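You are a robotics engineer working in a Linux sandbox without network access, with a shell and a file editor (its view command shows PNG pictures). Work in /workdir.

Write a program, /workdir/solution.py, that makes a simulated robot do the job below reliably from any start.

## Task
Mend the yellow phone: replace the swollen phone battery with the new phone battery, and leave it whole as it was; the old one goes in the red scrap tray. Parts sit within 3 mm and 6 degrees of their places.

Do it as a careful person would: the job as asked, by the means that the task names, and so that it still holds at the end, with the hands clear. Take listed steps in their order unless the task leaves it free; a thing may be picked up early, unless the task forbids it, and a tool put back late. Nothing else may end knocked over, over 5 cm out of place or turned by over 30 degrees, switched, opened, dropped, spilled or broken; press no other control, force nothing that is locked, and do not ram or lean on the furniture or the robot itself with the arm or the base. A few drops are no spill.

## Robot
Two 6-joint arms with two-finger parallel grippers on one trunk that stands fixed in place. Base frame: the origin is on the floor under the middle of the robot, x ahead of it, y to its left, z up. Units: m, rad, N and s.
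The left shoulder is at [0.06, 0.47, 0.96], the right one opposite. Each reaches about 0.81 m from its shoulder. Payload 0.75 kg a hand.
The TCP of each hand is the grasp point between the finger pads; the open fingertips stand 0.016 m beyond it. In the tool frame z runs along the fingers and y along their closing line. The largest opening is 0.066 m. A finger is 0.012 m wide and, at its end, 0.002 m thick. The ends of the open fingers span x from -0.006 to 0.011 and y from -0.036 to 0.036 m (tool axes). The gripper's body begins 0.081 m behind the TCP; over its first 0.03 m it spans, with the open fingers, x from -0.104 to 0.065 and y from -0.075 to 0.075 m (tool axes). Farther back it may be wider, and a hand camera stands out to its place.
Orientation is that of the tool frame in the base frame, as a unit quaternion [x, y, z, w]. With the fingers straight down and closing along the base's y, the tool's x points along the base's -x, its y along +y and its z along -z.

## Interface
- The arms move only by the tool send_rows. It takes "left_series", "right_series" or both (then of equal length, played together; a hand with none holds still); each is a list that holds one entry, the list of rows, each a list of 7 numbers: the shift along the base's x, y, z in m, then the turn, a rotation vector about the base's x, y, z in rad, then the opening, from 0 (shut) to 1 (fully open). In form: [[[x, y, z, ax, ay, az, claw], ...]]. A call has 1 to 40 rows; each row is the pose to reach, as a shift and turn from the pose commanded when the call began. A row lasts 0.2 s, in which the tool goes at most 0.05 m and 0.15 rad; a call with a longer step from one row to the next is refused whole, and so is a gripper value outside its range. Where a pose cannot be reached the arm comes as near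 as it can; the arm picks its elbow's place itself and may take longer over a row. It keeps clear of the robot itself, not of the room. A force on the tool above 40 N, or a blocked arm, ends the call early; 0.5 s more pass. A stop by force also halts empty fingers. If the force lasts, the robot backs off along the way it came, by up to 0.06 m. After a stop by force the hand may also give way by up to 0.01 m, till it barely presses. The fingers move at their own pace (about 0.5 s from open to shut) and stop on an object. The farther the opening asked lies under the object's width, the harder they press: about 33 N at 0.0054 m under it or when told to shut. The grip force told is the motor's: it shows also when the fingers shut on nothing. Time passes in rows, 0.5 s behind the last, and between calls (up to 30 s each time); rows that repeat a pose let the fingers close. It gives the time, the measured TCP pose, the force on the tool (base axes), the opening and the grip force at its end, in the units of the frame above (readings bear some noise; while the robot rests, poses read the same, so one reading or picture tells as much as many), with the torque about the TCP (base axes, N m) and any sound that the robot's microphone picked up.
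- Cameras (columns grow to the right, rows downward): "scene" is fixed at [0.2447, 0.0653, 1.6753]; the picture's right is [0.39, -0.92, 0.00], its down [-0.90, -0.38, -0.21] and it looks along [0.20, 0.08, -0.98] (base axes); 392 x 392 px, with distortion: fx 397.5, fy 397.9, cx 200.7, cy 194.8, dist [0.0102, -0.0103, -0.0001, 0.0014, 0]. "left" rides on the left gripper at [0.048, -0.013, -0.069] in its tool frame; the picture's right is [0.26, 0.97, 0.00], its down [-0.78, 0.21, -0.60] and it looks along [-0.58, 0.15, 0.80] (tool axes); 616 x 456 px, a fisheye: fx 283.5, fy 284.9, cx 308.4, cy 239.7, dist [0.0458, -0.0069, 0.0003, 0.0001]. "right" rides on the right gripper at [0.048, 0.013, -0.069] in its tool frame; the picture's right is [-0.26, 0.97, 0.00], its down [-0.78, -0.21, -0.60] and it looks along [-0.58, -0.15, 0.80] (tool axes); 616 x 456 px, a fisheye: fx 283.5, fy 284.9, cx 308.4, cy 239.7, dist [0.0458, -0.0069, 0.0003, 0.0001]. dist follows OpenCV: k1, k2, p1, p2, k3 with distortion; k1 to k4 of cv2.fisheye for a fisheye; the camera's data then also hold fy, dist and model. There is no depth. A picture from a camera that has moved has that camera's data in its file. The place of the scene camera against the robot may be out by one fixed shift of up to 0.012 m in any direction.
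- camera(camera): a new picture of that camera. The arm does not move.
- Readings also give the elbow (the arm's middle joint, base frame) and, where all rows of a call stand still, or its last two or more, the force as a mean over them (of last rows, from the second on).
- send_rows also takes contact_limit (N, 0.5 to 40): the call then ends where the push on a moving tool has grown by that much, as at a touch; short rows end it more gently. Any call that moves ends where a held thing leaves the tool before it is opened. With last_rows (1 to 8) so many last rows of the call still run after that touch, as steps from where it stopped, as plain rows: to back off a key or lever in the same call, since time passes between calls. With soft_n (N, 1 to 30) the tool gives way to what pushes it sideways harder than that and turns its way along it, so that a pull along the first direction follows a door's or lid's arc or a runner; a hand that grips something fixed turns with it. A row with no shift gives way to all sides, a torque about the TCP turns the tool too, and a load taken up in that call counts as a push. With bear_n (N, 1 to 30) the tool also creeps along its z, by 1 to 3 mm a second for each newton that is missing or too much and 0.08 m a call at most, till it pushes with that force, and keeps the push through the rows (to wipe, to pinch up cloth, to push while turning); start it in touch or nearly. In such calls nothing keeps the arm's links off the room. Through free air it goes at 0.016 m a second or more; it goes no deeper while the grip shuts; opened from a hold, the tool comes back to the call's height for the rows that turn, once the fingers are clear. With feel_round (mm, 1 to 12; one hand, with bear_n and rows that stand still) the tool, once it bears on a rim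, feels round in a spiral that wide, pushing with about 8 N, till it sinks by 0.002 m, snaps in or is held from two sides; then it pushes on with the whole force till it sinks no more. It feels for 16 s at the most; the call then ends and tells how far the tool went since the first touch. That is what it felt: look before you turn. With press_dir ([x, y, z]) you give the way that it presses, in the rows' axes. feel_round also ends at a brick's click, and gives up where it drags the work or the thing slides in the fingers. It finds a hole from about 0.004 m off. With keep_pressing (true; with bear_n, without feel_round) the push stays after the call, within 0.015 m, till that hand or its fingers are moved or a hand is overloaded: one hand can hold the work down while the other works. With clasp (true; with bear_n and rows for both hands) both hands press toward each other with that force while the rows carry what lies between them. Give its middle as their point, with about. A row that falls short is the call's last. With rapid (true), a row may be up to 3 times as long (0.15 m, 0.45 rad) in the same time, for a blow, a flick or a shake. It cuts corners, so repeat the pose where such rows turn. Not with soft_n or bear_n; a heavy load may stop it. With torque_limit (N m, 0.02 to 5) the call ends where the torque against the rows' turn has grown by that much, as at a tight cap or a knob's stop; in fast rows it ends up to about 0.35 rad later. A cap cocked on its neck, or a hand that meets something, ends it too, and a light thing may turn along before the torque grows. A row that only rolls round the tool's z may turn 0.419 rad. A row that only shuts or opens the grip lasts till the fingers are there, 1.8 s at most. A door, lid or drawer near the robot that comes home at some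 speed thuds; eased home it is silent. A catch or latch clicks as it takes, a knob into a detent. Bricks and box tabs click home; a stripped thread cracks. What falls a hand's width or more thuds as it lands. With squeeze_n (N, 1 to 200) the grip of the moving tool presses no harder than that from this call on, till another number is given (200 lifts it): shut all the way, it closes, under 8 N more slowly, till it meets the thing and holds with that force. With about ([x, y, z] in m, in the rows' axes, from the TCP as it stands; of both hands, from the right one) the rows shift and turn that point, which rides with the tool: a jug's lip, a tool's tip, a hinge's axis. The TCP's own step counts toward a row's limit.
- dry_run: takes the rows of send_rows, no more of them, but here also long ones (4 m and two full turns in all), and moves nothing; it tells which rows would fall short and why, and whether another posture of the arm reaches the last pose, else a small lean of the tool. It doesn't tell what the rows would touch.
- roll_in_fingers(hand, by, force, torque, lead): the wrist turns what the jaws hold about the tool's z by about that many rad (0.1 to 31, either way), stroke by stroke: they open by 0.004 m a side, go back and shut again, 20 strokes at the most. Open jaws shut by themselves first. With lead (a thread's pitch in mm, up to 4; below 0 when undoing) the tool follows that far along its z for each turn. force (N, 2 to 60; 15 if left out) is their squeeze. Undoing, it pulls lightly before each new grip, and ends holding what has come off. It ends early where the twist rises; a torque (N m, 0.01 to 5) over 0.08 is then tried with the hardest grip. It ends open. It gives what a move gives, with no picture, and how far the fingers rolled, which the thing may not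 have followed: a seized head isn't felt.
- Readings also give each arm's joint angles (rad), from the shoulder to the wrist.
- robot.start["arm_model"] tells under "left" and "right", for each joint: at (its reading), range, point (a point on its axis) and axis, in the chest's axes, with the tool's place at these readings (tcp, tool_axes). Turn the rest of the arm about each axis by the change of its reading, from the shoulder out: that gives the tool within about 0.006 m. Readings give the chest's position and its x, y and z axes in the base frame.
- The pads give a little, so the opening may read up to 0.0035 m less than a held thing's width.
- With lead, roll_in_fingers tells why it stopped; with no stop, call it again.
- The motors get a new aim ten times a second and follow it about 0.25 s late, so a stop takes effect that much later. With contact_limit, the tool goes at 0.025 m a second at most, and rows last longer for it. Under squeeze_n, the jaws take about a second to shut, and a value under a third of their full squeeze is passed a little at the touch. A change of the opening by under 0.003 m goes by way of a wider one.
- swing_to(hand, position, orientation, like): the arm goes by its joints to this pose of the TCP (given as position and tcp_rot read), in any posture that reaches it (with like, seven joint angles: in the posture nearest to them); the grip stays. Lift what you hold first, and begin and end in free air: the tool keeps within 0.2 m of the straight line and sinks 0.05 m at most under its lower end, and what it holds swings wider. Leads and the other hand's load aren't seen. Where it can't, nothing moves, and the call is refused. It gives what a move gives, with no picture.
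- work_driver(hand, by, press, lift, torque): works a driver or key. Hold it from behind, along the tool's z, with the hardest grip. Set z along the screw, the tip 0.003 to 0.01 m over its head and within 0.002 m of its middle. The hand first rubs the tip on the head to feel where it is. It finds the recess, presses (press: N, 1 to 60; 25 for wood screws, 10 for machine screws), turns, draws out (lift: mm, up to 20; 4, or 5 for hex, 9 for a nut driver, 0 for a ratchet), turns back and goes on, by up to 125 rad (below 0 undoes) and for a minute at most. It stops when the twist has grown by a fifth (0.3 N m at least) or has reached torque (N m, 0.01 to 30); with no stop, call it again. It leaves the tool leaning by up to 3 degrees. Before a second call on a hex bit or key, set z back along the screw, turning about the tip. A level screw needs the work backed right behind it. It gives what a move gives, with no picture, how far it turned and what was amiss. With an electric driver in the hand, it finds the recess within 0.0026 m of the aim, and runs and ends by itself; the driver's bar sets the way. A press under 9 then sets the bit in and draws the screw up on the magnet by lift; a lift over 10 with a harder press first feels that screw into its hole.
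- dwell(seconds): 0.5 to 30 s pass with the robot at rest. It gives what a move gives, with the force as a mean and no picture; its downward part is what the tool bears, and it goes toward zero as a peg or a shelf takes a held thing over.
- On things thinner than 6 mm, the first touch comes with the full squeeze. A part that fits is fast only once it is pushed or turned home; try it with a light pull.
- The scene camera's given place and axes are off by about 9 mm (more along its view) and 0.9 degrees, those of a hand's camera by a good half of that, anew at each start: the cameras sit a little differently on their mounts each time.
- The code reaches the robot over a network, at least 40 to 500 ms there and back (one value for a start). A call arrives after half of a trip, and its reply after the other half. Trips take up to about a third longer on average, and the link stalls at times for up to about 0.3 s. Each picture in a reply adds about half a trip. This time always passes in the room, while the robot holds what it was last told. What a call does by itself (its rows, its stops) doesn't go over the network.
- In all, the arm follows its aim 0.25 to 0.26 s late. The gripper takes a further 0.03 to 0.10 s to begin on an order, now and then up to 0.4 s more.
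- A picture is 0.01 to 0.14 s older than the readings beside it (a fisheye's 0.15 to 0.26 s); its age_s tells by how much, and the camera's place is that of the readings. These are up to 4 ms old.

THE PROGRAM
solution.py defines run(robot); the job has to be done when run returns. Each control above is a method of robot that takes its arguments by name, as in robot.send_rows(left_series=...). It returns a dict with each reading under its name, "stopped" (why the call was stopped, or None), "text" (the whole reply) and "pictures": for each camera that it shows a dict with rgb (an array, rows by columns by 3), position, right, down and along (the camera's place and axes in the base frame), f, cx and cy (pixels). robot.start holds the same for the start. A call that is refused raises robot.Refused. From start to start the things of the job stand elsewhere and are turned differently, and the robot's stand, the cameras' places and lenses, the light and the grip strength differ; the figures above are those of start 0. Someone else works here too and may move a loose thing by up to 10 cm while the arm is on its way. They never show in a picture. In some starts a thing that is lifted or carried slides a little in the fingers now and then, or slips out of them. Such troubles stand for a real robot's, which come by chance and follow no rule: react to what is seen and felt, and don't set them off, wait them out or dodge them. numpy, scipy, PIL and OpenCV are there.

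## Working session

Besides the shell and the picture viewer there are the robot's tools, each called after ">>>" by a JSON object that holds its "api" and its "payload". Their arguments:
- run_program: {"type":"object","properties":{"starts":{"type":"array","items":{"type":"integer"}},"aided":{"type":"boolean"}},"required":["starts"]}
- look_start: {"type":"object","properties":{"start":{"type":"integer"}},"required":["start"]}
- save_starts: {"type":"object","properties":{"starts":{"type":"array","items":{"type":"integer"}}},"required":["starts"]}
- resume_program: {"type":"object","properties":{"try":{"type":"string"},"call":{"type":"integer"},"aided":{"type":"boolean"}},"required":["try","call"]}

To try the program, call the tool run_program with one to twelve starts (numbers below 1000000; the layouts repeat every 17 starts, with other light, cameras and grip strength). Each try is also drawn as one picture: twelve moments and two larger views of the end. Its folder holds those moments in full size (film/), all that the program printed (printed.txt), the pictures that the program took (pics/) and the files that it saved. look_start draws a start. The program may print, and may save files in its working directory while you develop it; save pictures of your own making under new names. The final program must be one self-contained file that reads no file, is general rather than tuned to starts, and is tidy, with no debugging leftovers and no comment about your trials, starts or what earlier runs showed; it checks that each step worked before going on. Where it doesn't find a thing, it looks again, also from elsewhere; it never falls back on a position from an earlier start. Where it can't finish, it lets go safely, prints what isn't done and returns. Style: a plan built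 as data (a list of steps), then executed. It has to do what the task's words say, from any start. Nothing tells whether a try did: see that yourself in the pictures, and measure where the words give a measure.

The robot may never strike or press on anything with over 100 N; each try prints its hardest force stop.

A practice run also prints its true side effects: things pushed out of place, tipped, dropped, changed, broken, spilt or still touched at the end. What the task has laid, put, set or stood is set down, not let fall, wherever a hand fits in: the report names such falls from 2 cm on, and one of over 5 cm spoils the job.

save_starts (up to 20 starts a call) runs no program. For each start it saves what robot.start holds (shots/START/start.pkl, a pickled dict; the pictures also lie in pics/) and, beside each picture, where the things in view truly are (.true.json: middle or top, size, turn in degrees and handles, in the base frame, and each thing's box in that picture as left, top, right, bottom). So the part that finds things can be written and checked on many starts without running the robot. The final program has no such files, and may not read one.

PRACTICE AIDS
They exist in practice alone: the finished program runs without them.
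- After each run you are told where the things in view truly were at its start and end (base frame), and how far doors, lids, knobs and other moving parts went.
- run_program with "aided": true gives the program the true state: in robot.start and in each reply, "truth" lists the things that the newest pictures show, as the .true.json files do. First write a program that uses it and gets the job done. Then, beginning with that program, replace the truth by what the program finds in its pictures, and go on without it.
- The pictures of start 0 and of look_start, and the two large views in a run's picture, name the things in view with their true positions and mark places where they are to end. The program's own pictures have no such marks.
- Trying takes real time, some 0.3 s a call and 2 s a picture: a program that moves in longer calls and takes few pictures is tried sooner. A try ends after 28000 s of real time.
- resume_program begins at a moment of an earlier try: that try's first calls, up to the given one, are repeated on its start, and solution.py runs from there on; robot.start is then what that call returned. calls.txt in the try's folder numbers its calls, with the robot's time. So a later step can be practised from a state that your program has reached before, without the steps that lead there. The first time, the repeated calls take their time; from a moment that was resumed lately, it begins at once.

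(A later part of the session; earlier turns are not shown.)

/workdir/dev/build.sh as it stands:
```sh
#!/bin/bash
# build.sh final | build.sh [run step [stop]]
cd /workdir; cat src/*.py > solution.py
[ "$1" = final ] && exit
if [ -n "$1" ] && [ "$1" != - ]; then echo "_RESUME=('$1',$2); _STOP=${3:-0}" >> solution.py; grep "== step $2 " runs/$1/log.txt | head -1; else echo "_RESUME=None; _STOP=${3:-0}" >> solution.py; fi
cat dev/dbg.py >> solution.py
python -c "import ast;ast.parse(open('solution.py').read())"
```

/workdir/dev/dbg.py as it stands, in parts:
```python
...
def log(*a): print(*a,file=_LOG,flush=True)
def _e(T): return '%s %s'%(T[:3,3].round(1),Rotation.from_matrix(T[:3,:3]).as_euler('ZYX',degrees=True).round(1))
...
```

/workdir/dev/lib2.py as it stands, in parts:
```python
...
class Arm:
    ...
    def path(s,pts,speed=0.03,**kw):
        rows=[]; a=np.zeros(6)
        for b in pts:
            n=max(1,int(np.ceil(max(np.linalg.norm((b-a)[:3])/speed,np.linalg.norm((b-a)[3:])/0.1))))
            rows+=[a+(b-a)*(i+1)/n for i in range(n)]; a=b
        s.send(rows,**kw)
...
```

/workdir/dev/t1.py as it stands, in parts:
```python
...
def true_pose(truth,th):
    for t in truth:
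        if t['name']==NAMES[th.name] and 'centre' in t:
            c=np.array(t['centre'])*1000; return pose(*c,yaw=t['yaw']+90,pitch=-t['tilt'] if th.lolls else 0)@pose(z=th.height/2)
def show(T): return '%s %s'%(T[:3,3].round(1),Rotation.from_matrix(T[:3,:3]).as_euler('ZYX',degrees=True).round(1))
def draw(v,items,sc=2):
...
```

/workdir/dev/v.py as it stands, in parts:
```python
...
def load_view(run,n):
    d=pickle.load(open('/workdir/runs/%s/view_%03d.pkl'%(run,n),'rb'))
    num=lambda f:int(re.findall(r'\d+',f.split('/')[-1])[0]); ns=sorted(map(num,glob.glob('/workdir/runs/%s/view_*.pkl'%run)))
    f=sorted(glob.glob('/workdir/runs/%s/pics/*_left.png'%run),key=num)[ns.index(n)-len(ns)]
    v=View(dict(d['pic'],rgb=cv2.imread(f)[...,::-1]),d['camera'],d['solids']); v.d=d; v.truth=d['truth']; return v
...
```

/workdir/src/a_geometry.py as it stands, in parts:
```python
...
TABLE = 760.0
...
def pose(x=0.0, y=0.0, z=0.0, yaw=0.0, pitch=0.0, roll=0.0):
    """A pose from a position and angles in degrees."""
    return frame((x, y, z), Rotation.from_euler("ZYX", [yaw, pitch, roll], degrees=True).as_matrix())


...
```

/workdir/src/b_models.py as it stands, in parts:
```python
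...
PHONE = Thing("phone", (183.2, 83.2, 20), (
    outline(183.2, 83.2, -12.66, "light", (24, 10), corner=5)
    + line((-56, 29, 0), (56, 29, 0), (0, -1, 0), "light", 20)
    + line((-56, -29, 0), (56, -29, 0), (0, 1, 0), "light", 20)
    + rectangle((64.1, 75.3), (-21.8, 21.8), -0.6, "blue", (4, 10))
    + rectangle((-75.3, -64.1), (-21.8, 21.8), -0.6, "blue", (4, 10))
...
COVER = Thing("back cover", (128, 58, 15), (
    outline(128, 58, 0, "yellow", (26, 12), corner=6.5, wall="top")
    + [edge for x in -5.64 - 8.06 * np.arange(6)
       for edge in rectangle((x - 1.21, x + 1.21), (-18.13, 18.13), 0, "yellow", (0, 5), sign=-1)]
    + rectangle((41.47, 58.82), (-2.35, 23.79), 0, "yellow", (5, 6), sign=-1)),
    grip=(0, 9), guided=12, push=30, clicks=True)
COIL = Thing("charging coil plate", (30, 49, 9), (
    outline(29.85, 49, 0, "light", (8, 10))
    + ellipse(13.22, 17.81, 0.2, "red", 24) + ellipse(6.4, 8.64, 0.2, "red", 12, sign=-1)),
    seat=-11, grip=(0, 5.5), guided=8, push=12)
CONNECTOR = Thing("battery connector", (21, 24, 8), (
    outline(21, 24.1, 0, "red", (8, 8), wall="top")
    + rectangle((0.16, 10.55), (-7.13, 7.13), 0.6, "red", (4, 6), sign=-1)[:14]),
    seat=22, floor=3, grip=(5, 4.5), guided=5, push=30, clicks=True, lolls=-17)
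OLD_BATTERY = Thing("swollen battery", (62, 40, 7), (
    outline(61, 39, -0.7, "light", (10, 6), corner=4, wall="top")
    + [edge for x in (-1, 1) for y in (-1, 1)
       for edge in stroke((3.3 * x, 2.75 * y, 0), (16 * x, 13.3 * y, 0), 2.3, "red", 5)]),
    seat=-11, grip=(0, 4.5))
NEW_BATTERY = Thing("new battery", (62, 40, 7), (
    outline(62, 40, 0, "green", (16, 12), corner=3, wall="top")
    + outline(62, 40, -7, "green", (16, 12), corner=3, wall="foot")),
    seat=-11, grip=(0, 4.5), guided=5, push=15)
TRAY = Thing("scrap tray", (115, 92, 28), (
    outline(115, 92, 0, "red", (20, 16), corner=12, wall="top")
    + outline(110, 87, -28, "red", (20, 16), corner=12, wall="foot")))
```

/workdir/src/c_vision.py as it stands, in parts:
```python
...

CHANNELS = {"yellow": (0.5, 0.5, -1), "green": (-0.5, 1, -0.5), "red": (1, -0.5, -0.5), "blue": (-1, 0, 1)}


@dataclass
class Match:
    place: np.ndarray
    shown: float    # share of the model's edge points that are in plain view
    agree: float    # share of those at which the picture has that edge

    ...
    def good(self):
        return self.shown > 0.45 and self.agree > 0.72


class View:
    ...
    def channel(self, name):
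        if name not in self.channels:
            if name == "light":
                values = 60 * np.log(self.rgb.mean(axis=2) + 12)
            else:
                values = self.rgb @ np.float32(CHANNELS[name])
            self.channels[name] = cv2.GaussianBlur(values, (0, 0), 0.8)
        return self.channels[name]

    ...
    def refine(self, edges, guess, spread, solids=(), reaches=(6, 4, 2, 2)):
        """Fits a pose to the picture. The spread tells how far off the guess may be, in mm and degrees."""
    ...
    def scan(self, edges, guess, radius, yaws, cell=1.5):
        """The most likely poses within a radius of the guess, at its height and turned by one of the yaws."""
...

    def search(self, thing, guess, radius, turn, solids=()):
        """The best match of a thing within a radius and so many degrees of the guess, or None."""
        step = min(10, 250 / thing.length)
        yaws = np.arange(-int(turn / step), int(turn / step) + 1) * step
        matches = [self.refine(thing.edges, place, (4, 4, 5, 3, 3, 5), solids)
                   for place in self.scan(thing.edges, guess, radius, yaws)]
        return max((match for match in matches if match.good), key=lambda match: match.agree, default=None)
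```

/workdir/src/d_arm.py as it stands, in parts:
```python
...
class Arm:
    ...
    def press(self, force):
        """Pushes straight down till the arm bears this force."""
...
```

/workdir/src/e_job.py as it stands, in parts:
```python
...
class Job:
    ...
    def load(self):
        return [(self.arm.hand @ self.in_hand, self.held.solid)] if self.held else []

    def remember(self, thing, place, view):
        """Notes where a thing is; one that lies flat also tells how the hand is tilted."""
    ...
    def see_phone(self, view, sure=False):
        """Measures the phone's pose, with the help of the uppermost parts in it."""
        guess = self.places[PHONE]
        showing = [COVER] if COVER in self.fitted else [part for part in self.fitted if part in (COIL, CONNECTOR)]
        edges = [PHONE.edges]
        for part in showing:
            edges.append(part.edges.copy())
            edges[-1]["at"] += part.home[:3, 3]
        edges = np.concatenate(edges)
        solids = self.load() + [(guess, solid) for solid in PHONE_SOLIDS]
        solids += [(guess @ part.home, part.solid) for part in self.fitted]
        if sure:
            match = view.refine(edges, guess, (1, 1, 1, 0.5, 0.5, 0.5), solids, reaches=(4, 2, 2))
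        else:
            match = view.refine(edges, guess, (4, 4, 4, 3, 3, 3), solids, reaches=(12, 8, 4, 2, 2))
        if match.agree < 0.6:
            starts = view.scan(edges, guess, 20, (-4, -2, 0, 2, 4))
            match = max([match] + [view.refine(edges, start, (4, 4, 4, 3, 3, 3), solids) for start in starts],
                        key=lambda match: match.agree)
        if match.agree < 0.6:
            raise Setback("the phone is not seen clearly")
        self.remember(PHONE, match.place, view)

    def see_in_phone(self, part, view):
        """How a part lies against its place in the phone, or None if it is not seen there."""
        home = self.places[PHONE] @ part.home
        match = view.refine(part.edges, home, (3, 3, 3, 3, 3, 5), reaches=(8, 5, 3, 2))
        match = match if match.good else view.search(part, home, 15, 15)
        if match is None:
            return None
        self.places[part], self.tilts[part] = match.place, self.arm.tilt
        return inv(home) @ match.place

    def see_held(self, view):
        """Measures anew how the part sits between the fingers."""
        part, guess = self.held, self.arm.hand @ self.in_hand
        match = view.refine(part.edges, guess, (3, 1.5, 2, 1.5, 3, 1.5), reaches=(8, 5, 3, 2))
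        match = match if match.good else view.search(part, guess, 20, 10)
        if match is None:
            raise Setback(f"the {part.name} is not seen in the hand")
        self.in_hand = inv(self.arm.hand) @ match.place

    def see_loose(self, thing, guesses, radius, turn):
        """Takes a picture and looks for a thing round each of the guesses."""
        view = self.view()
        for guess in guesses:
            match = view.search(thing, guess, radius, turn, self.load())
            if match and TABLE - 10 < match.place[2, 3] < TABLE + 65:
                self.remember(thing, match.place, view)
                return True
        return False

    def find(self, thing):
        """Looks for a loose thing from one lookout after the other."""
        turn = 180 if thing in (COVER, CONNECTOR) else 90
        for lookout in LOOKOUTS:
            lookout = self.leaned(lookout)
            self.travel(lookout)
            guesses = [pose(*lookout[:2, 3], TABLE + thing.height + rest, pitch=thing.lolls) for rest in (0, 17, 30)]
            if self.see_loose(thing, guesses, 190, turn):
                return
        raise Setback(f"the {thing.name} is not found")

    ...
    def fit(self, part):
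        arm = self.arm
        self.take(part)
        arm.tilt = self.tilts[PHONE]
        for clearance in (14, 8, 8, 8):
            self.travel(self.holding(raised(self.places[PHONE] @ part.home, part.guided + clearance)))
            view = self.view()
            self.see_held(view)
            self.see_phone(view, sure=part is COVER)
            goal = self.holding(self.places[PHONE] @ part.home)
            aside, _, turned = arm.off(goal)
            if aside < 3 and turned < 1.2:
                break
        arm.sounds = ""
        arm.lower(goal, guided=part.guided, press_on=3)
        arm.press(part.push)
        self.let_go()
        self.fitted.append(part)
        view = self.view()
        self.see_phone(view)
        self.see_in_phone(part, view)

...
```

View /workdir/w/m.png

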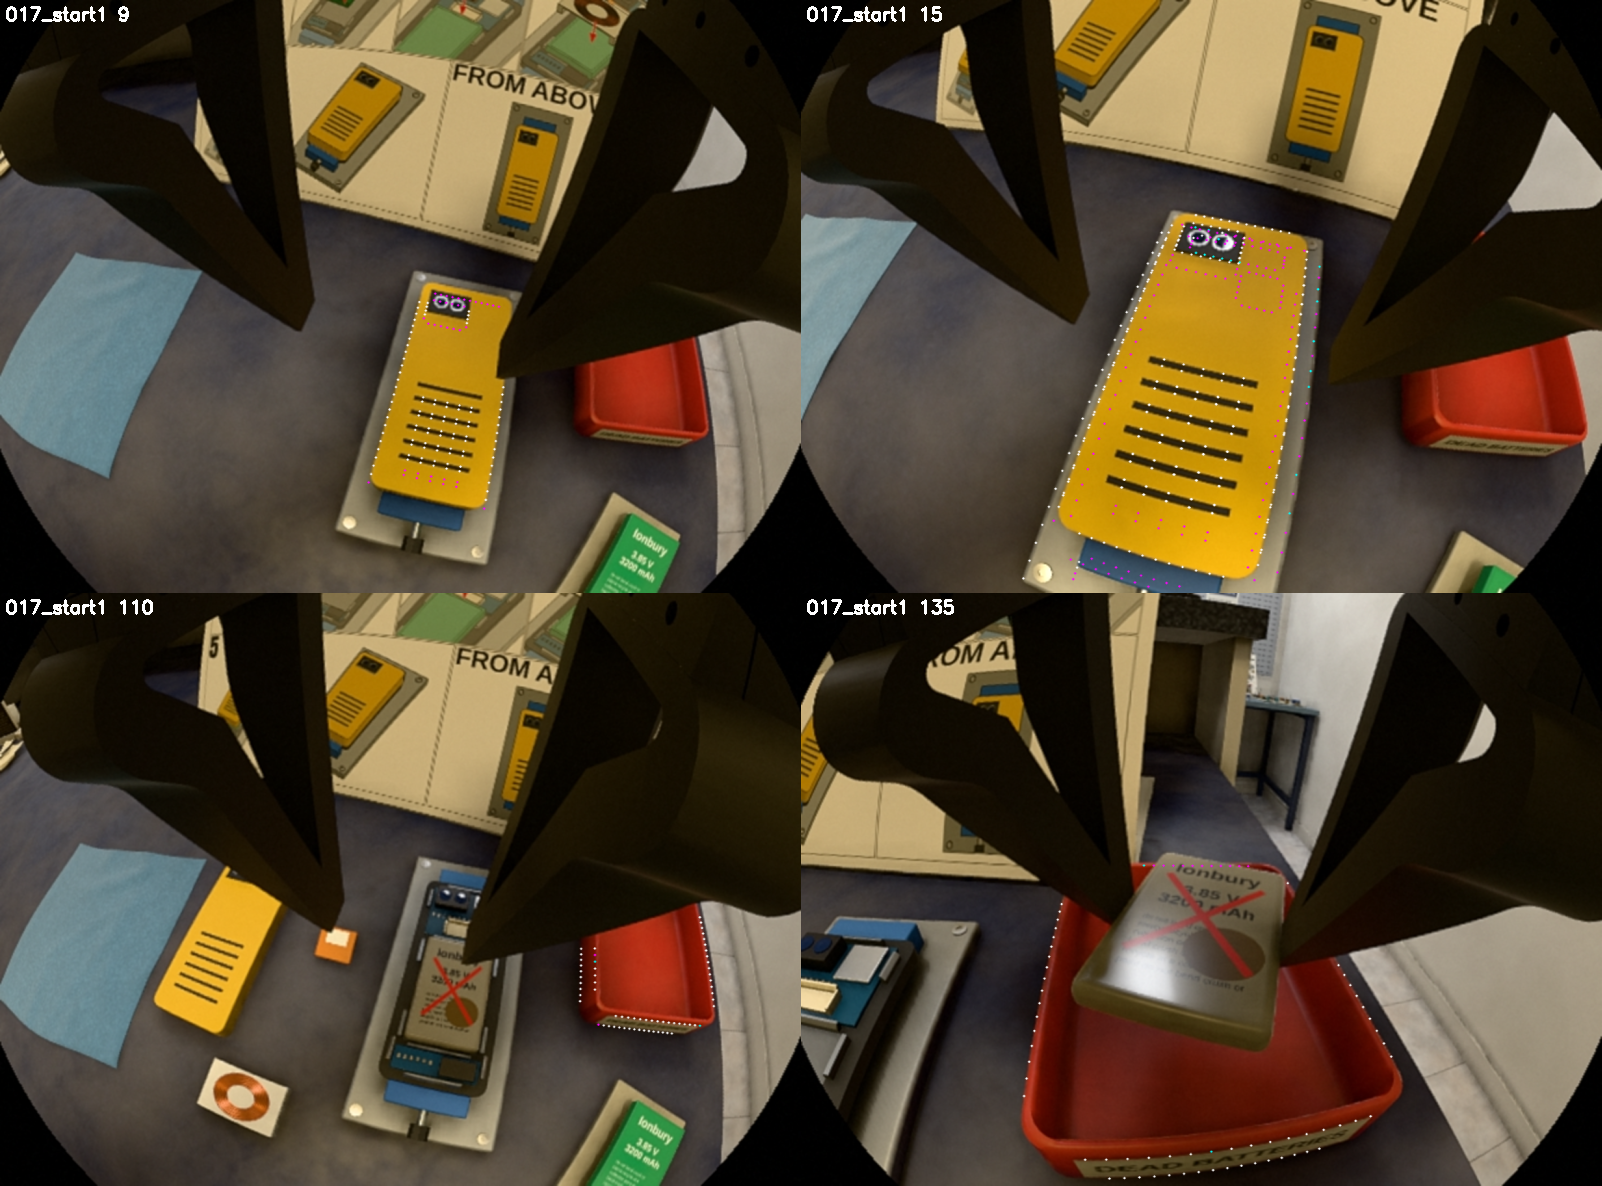

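```bash
cd /workdir; python - <<'EOF'
import re
p='src/c_vision.py'; s=open(p).read()
s=s.replace('''CHANNELS = {"yellow": (0.5, 0.5, -1), "green": (-0.5, 1, -0.5), "red": (1, -0.5, -0.5), "blue": (-1, 0, 1)}
''','''CHANNELS = {
    "light": lambda r, g, b: 60 * np.log((r + g + b) / 3 + 12),
    "yellow": lambda r, g, b: (r + g) / 2 - b,
    "red": lambda r, g, b: r - (g + b) / 2,
    "green": lambda r, g, b: np.maximum(g - np.maximum(r, b), -5),
    "blue": lambda r, g, b: b - r,
}
''')
s=s.replace('''            if name == "light":
                values = 60 * np.log(self.rgb.mean(axis=2) + 12)
            else:
                values = self.rgb @ np.float32(CHANNELS[name])
            self.channels[name] = cv2.GaussianBlur(values, (0, 0), 0.8)
''','''            self.channels[name] = cv2.GaussianBlur(CHANNELS[name](*cv2.split(self.rgb)), (0, 0), 0.8)
''')
s=s[:s.index('    def search(')]+'''    def best(self, edges, starts, solids=()):
        """The best fit from any of the starts. Stripes can hold a fit a step off, so it is also tried shifted."""
        def top(places):
            matches = [self.refine(edges, place, (4, 4, 5, 3, 3, 5), solids) for place in places]
            return max(matches, key=lambda match: match.agree * (match.shown > 0.2), default=Match(None, 0.0, 0.0))

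        match = top(starts)
        return top(match.place @ pose(x) for x in (0, -8, 8)) if match.agree > 0.4 else match

    def search(self, thing, guesses, radius, turn, solids=()):
        """The best match of a thing within a radius and so many degrees of the guesses."""
        step = min(10, 250 / thing.length)
        yaws = np.arange(-int(turn / step), int(turn / step) + 1) * step
        starts = [start for guess in guesses for start in self.scan(thing.edges, guess, radius, yaws)]
        return self.best(thing.edges, starts, solids)


'''
s=s.replace("self.agree > 0.72","self.agree > 0.76")
open(p,'w').write(s)
EOF
cat > dev/t2.py <<'EOF'
import sys; sys.path.insert(0,'/workdir/dev')
from v import *
np.set_printoptions(suppress=True)
run='017_start1'
for n in (9,110,149,153,157):
    v=load_view(run,n); h=v.d['hand']
    for th in (COVER,NEW_BATTERY,TRAY,COIL,CONNECTOR,OLD_BATTERY):
        t=time.time()
        m=v.search(th,[pose(*h[:2,3],TABLE+th.height+r,pitch=th.lolls) for r in (0,17,30)],190,180 if th in (COVER,CONNECTOR) else 90)
        T=true_pose(v.truth,th)
        print(n,th.name,'%.2f/%.2f'%(m.shown,m.agree),m.place is not None and show(m.place),'|',T is not None and show(T),'%.1fs'%(time.time()-t))
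EOF
python dev/t2.py
```

```text
9 back cover 0.92/1.00 [497.7 139.6 792.3] [ 0.2  0.5 -0.2] | [495.  138.  794.5] [0. 0. 0.] 4.8s
9 new battery 0.70/0.71 [405.2  28.2 797.1] [-25.2  -0.    0.4] | [403.   15.  781.5] [-26.   0.   0.] 0.7s
9 scrap tray 0.54/0.95 [547.1   9.4 785.8] [ 0.   0.5 -1.1] | [545.   8. 788.] [0. 0. 0.] 1.3s
9 charging coil plate 1.00/0.35 [450.6 122.5 768.2] [ 2.  -0.3 -0.4] | False 0.6s
9 battery connector 1.00/0.70 [416.7  -6.3 761.2] [-120.   -14.3   -5.1] | False 0.7s
9 swollen battery 1.00/0.39 [458.  139.  783.9] [-89.7  -0.2   0.8] | False 0.9s
110 back cover 0.71/1.00 [490.7 291.9 774.3] [ 0.1 -0.   0.4] | [488.  290.  774.5] [0. 0. 0.] 5.2s
110 new battery 0.73/0.70 [406.9  28.4 795.6] [-25.5  -0.4   0.6] | [403.   15.  781.5] [-26.   0.   0.] 0.7s
110 scrap tray 0.60/0.94 [548.3  10.3 787.7] [ 0.2 -0.3 -0.4] | [545.   8. 788.] [0. 0. 0.] 1.3s
110 charging coil plate 1.00/1.00 [398.6 237.5 772.3] [ 0.2  0.1 -0.6] | [395.  237.  768.5] [0. 0. 0.] 0.6s
110 battery connector 0.80/1.00 [504.  215.1 775.7] [  0.3 -17.8  -4.4] | [503.8 216.  766.8] [  0. -17.   0.] 0.7s
110 swollen battery 0.92/0.98 [487.4 140.  789.9] [ 0.1 -3.  -0.1] | [484.  138.  786.5] [0. 0. 0.] 0.8s
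149 back cover 0.59/0.31 [604.4  17.8 776.6] [-90.7  -0.6  -0.6] | [488.  290.  774.5] [0. 0. 0.] 4.9s
149 new battery 0.00/0.00 False | [403.   15.  781.5] [-26.   0.   0.] 0.8s
149 scrap tray 0.32/0.62 [633.   81.5 818.1] [85.7 -0.4  0.1] | [546.   9. 788.] [0. 0. 0.] 1.6s
149 charging coil plate 1.00/0.42 [527.    9.3 788. ] [67.3  1.9  0.7] | False 0.6s
149 battery connector 1.00/0.39 [500.8  40.8 795.7] [ 92.2 -17.8   3. ] | False 0.8s
149 swollen battery 1.00/0.88 [542.    6.3 769.5] [-23.5  -1.3  -4.5] | [535.    6.  770.5] [-22.   0.   0.] 0.9s
153 back cover 0.68/1.00 [491.9 300.  782.1] [-1.8  1.   4.7] | [488.  290.  774.5] [0. 0. 0.] 4.6s
153 new battery 0.54/0.72 [399.9  40.7 791.8] [-26.3   0.3   5.7] | [403.   15.  781.5] [-26.   0.   0.] 0.6s
153 scrap tray 0.54/0.83 [537.9  30.1 789.1] [-2.6 -0.   1.2] | [546.   9. 788.] [0. 0. 0.] 1.1s
153 charging coil plate 1.00/1.00 [398.1 248.1 779. ] [-1.3  1.5  3.3] | [395.  237.  768.5] [0. 0. 0.] 0.5s
153 battery connector 0.80/1.00 [504.1 223.8 775.2] [ -3.3 -17.7   1.5] | [503.8 216.  766.8] [  0. -17.   0.] 0.6s
153 swollen battery 0.86/0.95 [530.7  17.9 762.9] [-23.3   3.3   4.9] | [535.    6.  770.5] [-22.   0.   0.] 0.8s
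157 back cover 0.97/1.00 [481.1 294.7 768.1] [-1.6  6.6 -0.8] | [488.  290.  774.5] [0. 0. 0.] 4.7s
157 new battery 0.00/0.00 False | [403.   15.  781.5] [-26.   0.   0.] 0.6s
157 scrap tray 0.50/0.69 [472.5 261.7 804.2] [88.4  0.2  2.1] | [546.   9. 788.] [0. 0. 0.] 1.1s
157 charging coil plate 1.00/1.00 [387.7 243.5 775.9] [-1.7  8.4  0.5] | [395.  237.  768.5] [0. 0. 0.] 0.5s
157 battery connector 1.00/0.68 [458.7 275.1 795. ] [ 88.  -17.4   0.4] | [503.8 216.  766.8] [  0. -17.   0.] 0.6s
157 swollen battery 1.00/0.38 [439.1 296.5 783.4] [88.2 -0.6 -1. ] | False 0.8s
```

```bash
cd /workdir; cat > dev/t3.py <<'EOF'
import sys; sys.path.insert(0,'/workdir/dev')
from v import *
np.set_printoptions(suppress=True)
v=load_view('017_start1',110); T=true_pose(v.truth,NEW_BATTERY)
m=v.best(NEW_BATTERY.edges,[pose(3,2)@T]); print(m.shown,m.agree,show(m.place))
im=draw(v,[(NEW_BATTERY.edges,m.place,[])],sc=5)[-620:,-900:-200]
g=v.channel('green'); g=cv2.rotate(cv2.resize(np.clip(g*3+20,0,255).astype(np.uint8),None,fx=5,fy=5),cv2.ROTATE_180)[-620:,-900:-200]
cv2.imwrite('w/m.png',np.hstack([im,cv2.cvtColor(g,cv2.COLOR_GRAY2BGR)]))
EOF
python dev/t3.py
```

```text
0.7833333333333333 0.8723404255319149 [408.2  12.9 776.4] [-26.3   1.2  -1.7]
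```

View /workdir/w/m.png

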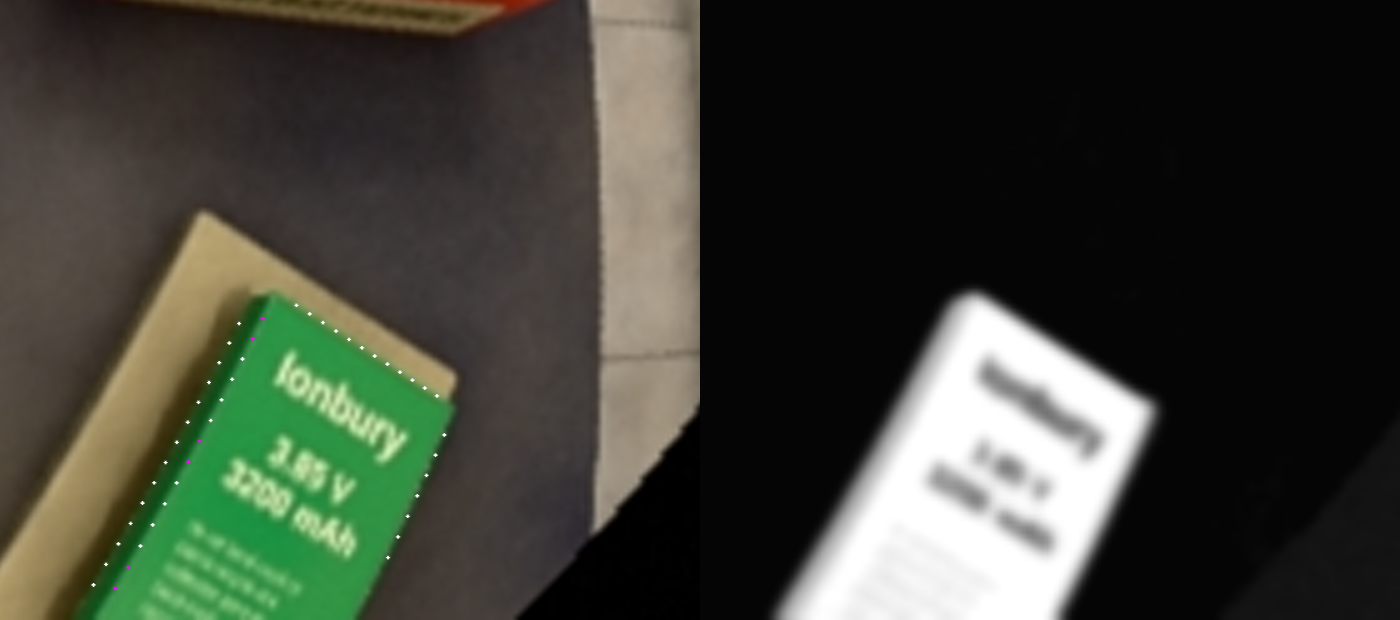

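```bash
cd /workdir; python - <<'EOF'
p='src/e_job.py'; s=open(p).read()
s=s.replace('''        if match.agree < 0.6:
            starts = view.scan(edges, guess, 20, (-4, -2, 0, 2, 4))
            match = max([match] + [view.refine(edges, start, (4, 4, 4, 3, 3, 3), solids) for start in starts],
                        key=lambda match: match.agree)
        if match.agree < 0.6:
''','''        if match.agree < 0.88 and not sure:
            match = view.best(edges, [match.place] + view.scan(edges, guess, 20, (-4, -2, 0, 2, 4)), solids)
        if match.agree < 0.7:
''')
s=s.replace('''        match = match if match.good else view.search(part, home, 15, 15)
        if match is None:
''','''        match = match if match.agree > 0.85 else view.search(part, [home], 15, 15)
        if not match.good:
''')
s=s.replace('''        match = match if match.good else view.search(part, guess, 20, 10)
        if match is None:
''','''        match = match if match.good else view.search(part, [guess], 20, 10)
        if not match.good:
''')
s=s.replace('''        for guess in guesses:
            match = view.search(thing, guess, radius, turn, self.load())
            if match and TABLE - 10 < match.place[2, 3] < TABLE + 65:
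                self.remember(thing, match.place, view)
                return True
        return False
''','''        match = view.search(thing, guesses, radius, turn, self.load())
        found = match.good and TABLE - 10 < match.place[2, 3] < TABLE + 65
        if found:
            self.remember(thing, match.place, view)
        return found
''')
s=s.replace("for rest in (0, 17, 30)]","for rest in (0, 15, 30)]")
s=s.replace('''        arm.press(part.push)
''','''        view = self.view(); self.see_held(view); self.see_phone(view, sure=True); log("    at touch", _e(inv(self.places[PHONE] @ part.home) @ arm.hand @ self.in_hand))
        arm.press(part.push)
        view = self.view(); self.see_held(view); self.see_phone(view, sure=True); log("    pressed", _e(inv(self.places[PHONE] @ part.home) @ arm.hand @ self.in_hand))
''')
open(p,'w').write(s)
EOF
dev/build.sh 017_start1 7
```

```text
== step 7 fit the new battery (call 149, t=220)
```

>>> {"api": "resume_program", "payload": {"try": "017_start1", "call": 149, "aided": true}}

```text
start 1: the program ran to its end; ended at 437 s after 158 calls; force stops 0; side effects: phone cover is still touched; picture: runs/018_start1/film.png
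truly, at the start (base frame, m): new phone battery middle [0.403, 0.015, 0.778], turned -116.0 degrees; phone back cover middle [0.495, 0.138, 0.787], turned -90.0 degrees; red scrap tray top [0.545, 0.008, 0.764], turned -90.0 degrees; battery rest middle [0.403, 0.015, 0.767], turned -116.0 degrees; red scrap tray middle [0.545, 0.008, 0.774], turned -90.0 degrees; microfibre cloth middle [0.447, 0.432, 0.761], its own corners [[0.548, 0.352, 0.761], [0.529, 0.528, 0.761], [0.352, 0.51, 0.761], [0.371, 0.334, 0.761]], 100% lying open; phone repair leaflet middle [0.736, 0.227, 0.893], turned -96.0 degrees
truly, at the end (base frame, m): phone back cover middle [0.497, 0.138, 0.816], turned -90.0 degrees; swollen phone battery middle [0.535, 0.006, 0.767], turned -112.0 degrees; red scrap tray top [0.546, 0.009, 0.764], turned -90.0 degrees; red scrap tray middle [0.546, 0.009, 0.774], turned -90.0 degrees; battery rest middle [0.403, 0.015, 0.767], turned -116.0 degrees; phone repair leaflet middle [0.736, 0.227, 0.893], turned -96.0 degrees; microfibre cloth middle [0.447, 0.432, 0.761], its own corners [[0.548, 0.352, 0.761], [0.529, 0.528, 0.761], [0.352, 0.51, 0.761], [0.371, 0.334, 0.761]], 100% lying open
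```

```bash
cd /workdir; grep -v '^      [S][0-9]' runs/018_start1/log.txt | cut -c1-200
```

```text
== step 7 fit the new battery (call 149, t=0)
    loose@153 new battery False 0.57/0.71 0.75/0.56 0.44/0.59 0.70/0.71 0.55/0.61 0.72/0.70 [([0.403, 0.015, 0.778], -26.0, 0)]
    loose@155 new battery [393.7  22.  781.3] [-27.4   0.    0. ] 1.00/0.82 1.00/0.80 1.00/0.25 1.00/0.82 1.00/0.84 1.00/0.44 [([0.403, 0.015, 0.778], -26.0, 0)]
    open 50 49.9 [-2.   3.8  0.6] [391.8  23.9 809.6]
    loose@160 new battery [396.2  20.5 781.9] [-27.   0.   0.] 1.00/0.79 1.00/0.84 1.00/0.43 1.00/0.84 1.00/0.59 1.00/0.79 [([0.403, 0.015, 0.778], -26.0, 0)]
    loose@163 new battery [406.2  15.8 782.3] [-27.  -0.  -0.] 1.00/0.88 1.00/0.82 1.00/0.43 1.00/0.88 1.00/0.82 1.00/0.44 [([0.403, 0.015, 0.778], -26.0, 0)]
    loose@165 new battery [406.9  15.4 782. ] [-27.   0.   0.] 1.00/1.00 1.00/0.64 1.00/0.46 1.00/1.00 1.00/0.82 1.00/0.47 [([0.403, 0.015, 0.778], -26.0, 0)]
      t166 [ 1.  -0.6 -1.1] [-1.2 -1.   0. ] F [-3.8  3.8 -0.3] z788.3 g49.9
      t167 [ 0.8 -1.7  2.1] [-1.5 -0.8  0. ] F [-1.   1.5  0.1] z786.4 g49.9
      t168 [-0.5  1.5 -2.6] [-0.6 -0.5 -0.1] F [-3.5  4.1  0.1] z783.8 g49.9
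      t169 [ 0.8 -0.2 -0.3] [-0.9 -0.8  0. ] F [-2.9  3.   0.8] z783.5 g49.9
      t170 [-0.1 -0.9 -0. ] [-1.1 -0.4  0.1] F [ 0.1 -0.4  0.9] z783.5 g49.9
      t171 [-0.  -0.7 -0.2] [-1.1 -0.4  0.1] F [ 0.8 -0.3 -0.1] z783.3 g49.9
      t172 [-0.4  1.  -0.6] [-0.7 -0.4 -0.2] F [-2.2  2.   1. ] z779.2 g49.9
      t173 [ 0.1  0.3 -1.2] [-0.9 -0.6  0. ] F [-2.   2.5  0.4] z777.0 g49.9
    lower False [ 0.1  0.3 -0.5] [-0.9 -0.6  0. ] [-2.   2.5  0.4]
    open 0 38.9 [-1.6  2.1  2.1] [406.7  14.5 776.9]
    rose [408.3  13.7 803.9]
    held@177 [-0.8  0.1  5.5] [-0.1  0.   0.9] 0.75/1.00
    held@180 [-0.4 -0.   5.5] [-0.1  0.2  0.1] 0.75/0.91
    phone@180 [498.5 139.7 780.5] [ 0.3  0.  -0. ] 0.53/0.95 tilt [ 0.1 -0.6  0. ]
    held@183 [-1.1  0.   6. ] [-0.2  0.2 -0.1] 0.75/1.00
    phone@183 [498.3 139.6 780.4] [0.4 0.  0. ] 0.60/0.95 tilt [ 0.1 -0.7  0. ]
      t184 [ 0.5 -0.7  1.6] [ 0.2 -0.5 -0.2] F [-1.1  0.9 -0.1] z793.0 g38.9
      t185 [ 1.7 -0.6  0.3] [ 0.2 -0.7 -0.3] F [-1.8  2.1  0.8] z789.3 g38.9
      t186 [ 0.4  0.1 -0.6] [ 0.4 -0.4  0.4] F [-2.2  1.2  0.4] z788.7 g38.9
      t187 [-0.4  0.7 -1.3] [ 0.8 -0.1  0.2] F [-4.   2.5  0. ] z783.4 g38.9
      t188 [ 0.3 -0.6  1.8] [ 0.6 -0.2 -0.2] F [-3.1  3.1  3.4] z782.2 g38.9
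    lower True [ 0.3 -0.6  0.7] [ 0.6 -0.2 -0.2] [-3.1  3.1  3.4]
    held@189 [-1.  -0.   6.1] [-0.1  0.6 -0.4] 0.75/1.00
    phone@189 [498.4 139.5 780.5] [ 0.4  0.  -0. ] 0.64/0.89 tilt [ 0.2 -0.7  0. ]
    at touch [ 0.2 -0.5  0.8] [-0.1  0.2  0.3]
    press from [488.7 139.  782.2]
    press 15 [-3.3  3.6 16.8] [488.6 139.  781.1] [ 0. 27.  2.  4. -3. -1.]
    held@192 [-1.  -0.   6.5] [-0.1 -0.  -0.7] 0.75/1.00
    phone@192 [498.4 139.4 780.6] [ 0.4 -0.   0. ] 0.62/0.90 tilt [ 0.1 -0.6  0. ]
    pressed [ 0.2 -0.5  0. ] [-0.1 -0.3  0. ]
    ease [-1.9  1.3  5.3] [488.5 139.1 781.2]
    open 49 48.800000000000004 [ 1.9 -1.5  0.9] [489.5 139.  781.1]
    rose [489.  139.4 810.1]
    phone@197 [498.1 139.8 780.5] [ 0.4  0.  -0. ] 0.77/0.99 tilt [ 0.2 -0.7  0. ]
    inphone new battery [ 0.1 -0.5  0.4] [-0.   0.3  0.4] 1.00/0.98 [([0.484, 0.138, 0.783], 0.0, 0)]
== step 8 plug in the battery connector (call 197, t=285)
    open 34 33.8 [-0.2  0.4  1.2] [510.3 216.3 796.6]
    loose@203 battery connector [506.5 217.9 767.4] [ -0.2 -21.7  -2.3] 1.00/1.00 1.00/0.53 0.72/0.36 1.00/1.00 1.00/0.37 1.00/0.30 [([0.505, 0.216, 0.763], 0.0, 17)]
    loose@206 battery connector [507.1 218.4 767.1] [  0.2 -22.   -1.7] 1.00/1.00 1.00/0.51 0.72/0.55 1.00/1.00 1.00/0.37 1.00/0.30 [([0.505, 0.216, 0.763], 0.0, 17)]
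      t207 [-1.7  0.1 -0.8] [-0.9  0.3  0.4] F [0.8 0.8 1. ] z781.3 g33.8
      t208 [-0.2 -0.1  1.4] [-1.  -0.4  0.4] F [ 0.4 -0.9  1.2] z778.7 g33.8
      t209 [ 0.2  0.7 -2.1] [-0.6 -0.5 -0.3] F [-0.5  0.5  1.1] z772.6 g33.8
      t210 [ 0.9 -0.8 -0.2] [-1.2 -0.7  0.2] F [1.3 0.  0.7] z772.5 g33.8
      t211 [-1.2 -0.4 -0.9] [-1.2 -0.1  0.4] F [-0.4  0.1  0.9] z771.6 g33.8
      t212 [ 0.2 -1.   0.4] [-1.3 -0.7  0.2] F [ 0.5 -0.6  1.3] z772.0 g33.8
      t213 [ 1.  -0.2  0.1] [-0.9 -0.8 -0.3] F [-0.5  0.7  0.6] z772.1 g33.8
      t214 [ 1.1 -0.2  2.3] [-1.1 -0.8  0.3] F [0.1 0.2 0.4] z770.4 g33.8
      t215 [-0.9 -0.8 -1.1] [-1.1 -0.2 -0. ] F [-0.9  1.1  0.4] z765.9 g33.8
      t216 [ 0.1 -0.5 -0.7] [-1.2 -0.6  0.1] F [-0.6  0.4  1.7] z764.2 g33.8
    lower False [ 0.1 -0.5 -0.6] [-1.2 -0.6  0.1] [-0.6  0.4  1.7]
    open 0 22.9 [-1.1  1.8  3.6] [514.1 218.8 763.8]
    rose [512.6 217.7 806.5]
    held@220 [-5.5 -0.2  6.4] [-0.9 -2.   1. ] 0.78/0.83
    held@222 [-5.7 -0.2  6.7] [-0.9 -2.8  1. ] 0.80/0.81
    phone@222 [498.8 139.5 780.1] [0.3 0.  0. ] 0.42/1.00 tilt [ 0.  -1.2 -0. ]
    held@224 [-5.8 -0.2  6.9] [-1.  -2.6  1. ] 0.80/0.81
    phone@224 [499.1 139.3 779.9] [ 0.2 -0.  -0. ] 0.43/1.00 tilt [ 0.3 -1.1  0. ]
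      t225 [ 2.3 -1.9  1.5] [ 0.4 -0.5  0. ] F [ 1.8 -0.9  1. ] z794.2 g22.9
      t226 [-1.1  0.8 -1.1] [1.1 0.4 0.1] F [-5.2  2.   0.4] z789.1 g22.9
      t227 [-0.5 -0.5 -1.4] [0.6 0.1 0.1] F [ 0.4 -1.8  0.5] z787.7 g22.9
      t228 [-0.1 -0.6  3. ] [0.7 0.2 0.1] F [-5.6  4.3  3.3] z786.7 g22.9
      t229 [ 0.4 -1.   3.1] [ 0.7  0.1 -0.3] F [-3.2  1.7  6. ] z786.2 g22.9
    lower True [ 0.4 -1.   2.5] [ 0.7  0.1 -0.3] [-3.2  1.7  6. ]
    held@230 [-5.8 -0.2  6.9] [-1.  -2.2  1.1] 0.80/0.81
    phone@230 [498.9 139.3 780.4] [ 0.1 -0.   0. ] 0.41/1.00 tilt [ 0.2 -0.9  0. ]
    at touch [ 0.7 -1.1  2. ] [-0.3  0.6  0.6]
    press from [527.  138.5 786.2]
    press 30 [-2.4  0.5 30. ] [527.3 138.6 786. ] [-2. 63. 16. -4. -4.  0.]
    held@234 [-5.8 -0.2  6.8] [-1.  -2.3  1.1] 0.80/0.84
    phone@234 [499.1 139.4 780.4] [ 0.1  0.  -0. ] 0.41/0.99 tilt [ 0.2 -0.9  0. ]
    pressed [ 0.7 -1.   1.7] [-0.5  0.3  0.6]
    ease [-1.4  0.8  6. ] [527.  138.6 786.2]
    open 33 32.800000000000004 [ 2.5 -1.3  0. ] [527.2 138.5 786.3]
    rose [527.7 138.7 812.7]
    phone@239 [499.1 139.7 780.2] [ 0.1  0.  -0. ] 0.59/0.85 0.67/0.42 0.54/0.53 0.59/0.85 0.56/0.55 0.63/0.45 tilt [ 0.5 -1.1  0. ]
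    inphone battery connector [-0.4  0.2  2. ] [-2.3 -3.1 -0.5] 1.00/1.00 [([0.518, 0.139, 0.788], -2.0, 0)]
== step 9 fit the charging coil plate (call 239, t=339)
    open 59 58.9 [ 1.8  0.1 -1.3] [397.7 238.  801.5]
    loose@246 charging coil plate [396.7 239.1 769.4] [ 0.2 -0.  -0. ] 1.00/1.00 0.94/0.22 1.00/0.22 1.00/1.00 1.00/0.19 1.00/0.19 [([0.395, 0.237, 0.764], 0.0, 0)]
    loose@250 charging coil plate [397.4 239.1 769.5] [0.5 0.  0. ] 1.00/0.99 1.00/0.22 1.00/0.22 1.00/0.99 1.00/0.22 1.00/0.25 [([0.395, 0.237, 0.764], 0.0, 0)]
      t251 [ 2.7 -1.   4. ] [-0.6 -1.1  0. ] F [-1.2  0.2  0.6] z782.2 g58.9
      t252 [ 1.1 -0.3  1.5] [-0.3 -0.7 -0.1] F [-0.9  0.2  0. ] z779.7 g58.9
      t253 [-1.   0.5 -1.7] [ 0.   0.1 -0.2] F [-2.5  1.2  0.5] z774.0 g58.9
      t254 [-0.6  0.7 -0. ] [ 0.   0.  -0.1] F [-1.8  2.  -0.1] z774.0 g58.9
      t255 [ 2.  -0.8  0.2] [-0.3 -0.6  0. ] F [-1.5  0.2  1.1] z774.2 g58.9
      t256 [-0.1 -0.2 -0.1] [-0.2 -0.   0. ] F [-2.2  0.3  0. ] z774.1 g58.9
      t257 [ 1.4 -0.6  1.9] [-0.3 -0.5  0.1] F [-0.3  0.9  0.4] z772.0 g58.9
      t258 [-0.2 -0.4 -0.1] [-0.2 -0.   0. ] F [-1.1  0.9  0.8] z771.9 g58.9
      t259 [ 0.2 -0.2 -0.7] [-0.2 -0.  -0.1] F [0.  0.4 1.3] z767.2 g58.9
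      t260 [ 1.5 -0.4 -0.6] [-0.1 -0.2  0.3] F [-0.5  0.5 -0.1] z764.7 g58.9
    lower False [ 1.5 -0.4  0.7] [-0.1 -0.2  0.3] [-0.5  0.5 -0.1]
    open 0 48.099999999999994 [-0.5  1.1  1.5] [397.8 239.4 764.6]
    rose [398.6 239.1 808.9]
    held@264 [-0.5 -0.   4.7] [-0.6  0.3 -0.5] 0.85/0.90
    held@266 [-0.5 -0.   4.6] [-0.5  0.4 -0.3] 0.85/0.85
    phone@266 [498.2 139.9 780.4] [ 0.3 -0.   0. ] 0.65/0.87 0.84/0.36 0.49/0.56 0.65/0.87 0.49/0.56 0.77/0.49 tilt [ 0.5 -0.7  0. ]
      t267 [-0.3  0.   0. ] [ 0.3  0.8 -0.1] F [-3.   2.4  1. ] z801.5 g48.1
      t268 [ 1.  -1.4  0.3] [ 0.   0.4 -0.1] F [-1.6  1.1  0. ] z797.8 g48.1
      t269 [ 0.1 -0.3 -1. ] [0.5 0.8 0. ] F [-1.7  0.9 -0.1] z792.8 g48.1
      t270 [-0.4 -0.9 -0.4] [0.6 0.8 0. ] F [-2.4  2.4 -0.8] z788.4 g48.1
      t271 [ 0.1 -1.2  0.5] [0.6 0.8 0. ] F [-2.4  2.9  1.3] z784.9 g48.1
      t272 [-0.  -0.8  2. ] [ 1.   0.8 -0.2] F [-1.9  1.5  2.8] z785.0 g48.1
      t273 [ 0.3 -0.9  1.9] [0.9 0.6 0. ] F [-2.8  2.2  4. ] z784.9 g48.1
    lower True [ 0.3 -0.9  0.2] [0.9 0.6 0. ] [-2.8  2.2  4. ]
    held@274 [-0.5 -0.1  4.7] [-0.3  0.2 -0.5] 0.85/0.93
    phone@274 [498.2 139.8 780.4] [ 0.3 -0.   0. ] 0.73/0.72 tilt [ 0.4 -0.6  0. ]
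    at touch [ 0.4 -0.9  0.2] [0.2 0.5 0.6]
    press from [488.  139.  784.9]
    press 12 [-2.4  1.5 13.6] [488.2 139.1 784.2] [ 0. 21.  4. -4.  0.  0.]
    held@276 [-0.6 -0.1  5.1] [-0.3 -0.2 -0.7] 0.85/0.92
    phone@276 [498.3 140.  780.4] [0.3 0.  0. ] 0.72/0.70 tilt [ 0.4 -0.7  0. ]
    pressed [ 0.2 -1.  -0.1] [ 0.4 -0.1  0.3]
    ease [0.3 0.2 8.4] [488.1 139.1 784.2]
    open 58 58.1 [ 1.6 -1.1  0.5] [488.9 138.1 784.1]
    rose [491.  136.8 817.3]
    phone@282 [498.8 139.7 781. ] [ 0.4  0.  -0. ] 0.87/0.72 0.90/0.33 0.80/0.40 0.87/0.72 0.82/0.40 0.91/0.39 tilt [ 0.5 -0.8  0. ]
    inphone charging coil plate [-0.  -1.   0.2] [ 0.3 -0.2  0.2] 1.00/1.00 [([0.484, 0.137, 0.784], 0.0, 0)]
== step 10 snap on the back cover (call 282, t=400)
    open 68 66.10000000000001 [-0.8  0.2  0.9] [490.1 292.  800.4]
    loose@287 back cover [490.4 291.6 772.9] [ 0.1 -0.  -0. ] 0.96/1.00 0.88/0.63 1.00/0.55 0.96/1.00 0.91/0.73 1.00/0.68 [([0.488, 0.29, 0.767], 0.0, 0)]
    loose@291 back cover [490.6 291.4 773.2] [ 0.1 -0.   0. ] 0.94/1.00 0.85/0.63 1.00/0.56 0.94/1.00 0.91/0.73 0.98/0.70 [([0.488, 0.29, 0.767], 0.0, 0)]
      t292 [ 2.9 -1.1  4.2] [-0.8 -0.4 -0.3] F [-0.8  1.   0.9] z785.9 g66.1
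      t293 [ 0.6 -0.9  1. ] [-1.   0.5 -0.1] F [-1.5 -0.3  1. ] z782.9 g66.1
      t294 [ 0.9 -0.8  1.8] [-0.8  0.5  0. ] F [-0.2 -0.1  0.6] z780.7 g66.1
      t295 [-0.   1.8 -2.4] [-0.   0.8  0.2] F [-2.3  1.4  0.6] z774.3 g66.1
      t296 [ 0.6 -0.2 -0.2] [-0.6  0.7 -0.2] F [-0.9 -0.7  0. ] z774.1 g66.1
      t297 [ 1.1 -1.3  1.1] [-1.   0.6  0. ] F [-1.1 -0.2  0.7] z771.2 g66.1
      t298 [ 1.5 -0.7 -0.5] [-0.7  0.6 -0.1] F [-1.   0.1  0.2] z766.7 g66.1
      t299 [ 1.6 -0.7  1.3] [-0.7  0.5  0.1] F [0.5 0.2 0.5] z766.5 g66.1
      t300 [-0.6  0.6 -0.3] [-0.4  1.1 -0.3] F [-0.4  0.5  0.3] z764.8 g66.1
    lower False [-0.6  0.6  0.6] [-0.4  1.1 -0.3] [-0.4  0.5  0.3]
    open 0 56.9 [-0.2 -0.6  2.1] [489.9 292.  764.5]
    rose [489.2 292.1 811.1]
    held@304 [0.7 0.  8.7] [ 0.3 -1.2  0.4] 0.89/1.00
    held@307 [0.7 0.  8.7] [ 0.2 -1.1  0.5] 0.89/1.00
  ## SETBACK the phone is not seen clearly 0.00/0.00
Traceback (most recent call last):
  File "solution.py", line 880, in g
    r=f(self,*a,**k)
  File "solution.py", line 606, in see_phone
    raise Setback("the phone is not seen clearly")
<run_path>.Setback: the phone is not seen clearly
== end (call 307, t=437)
```

```bash
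cd /workdir; python dev/v.py 018_start1 2 1.3 224 234 239 307
```

```text
(no output)
```

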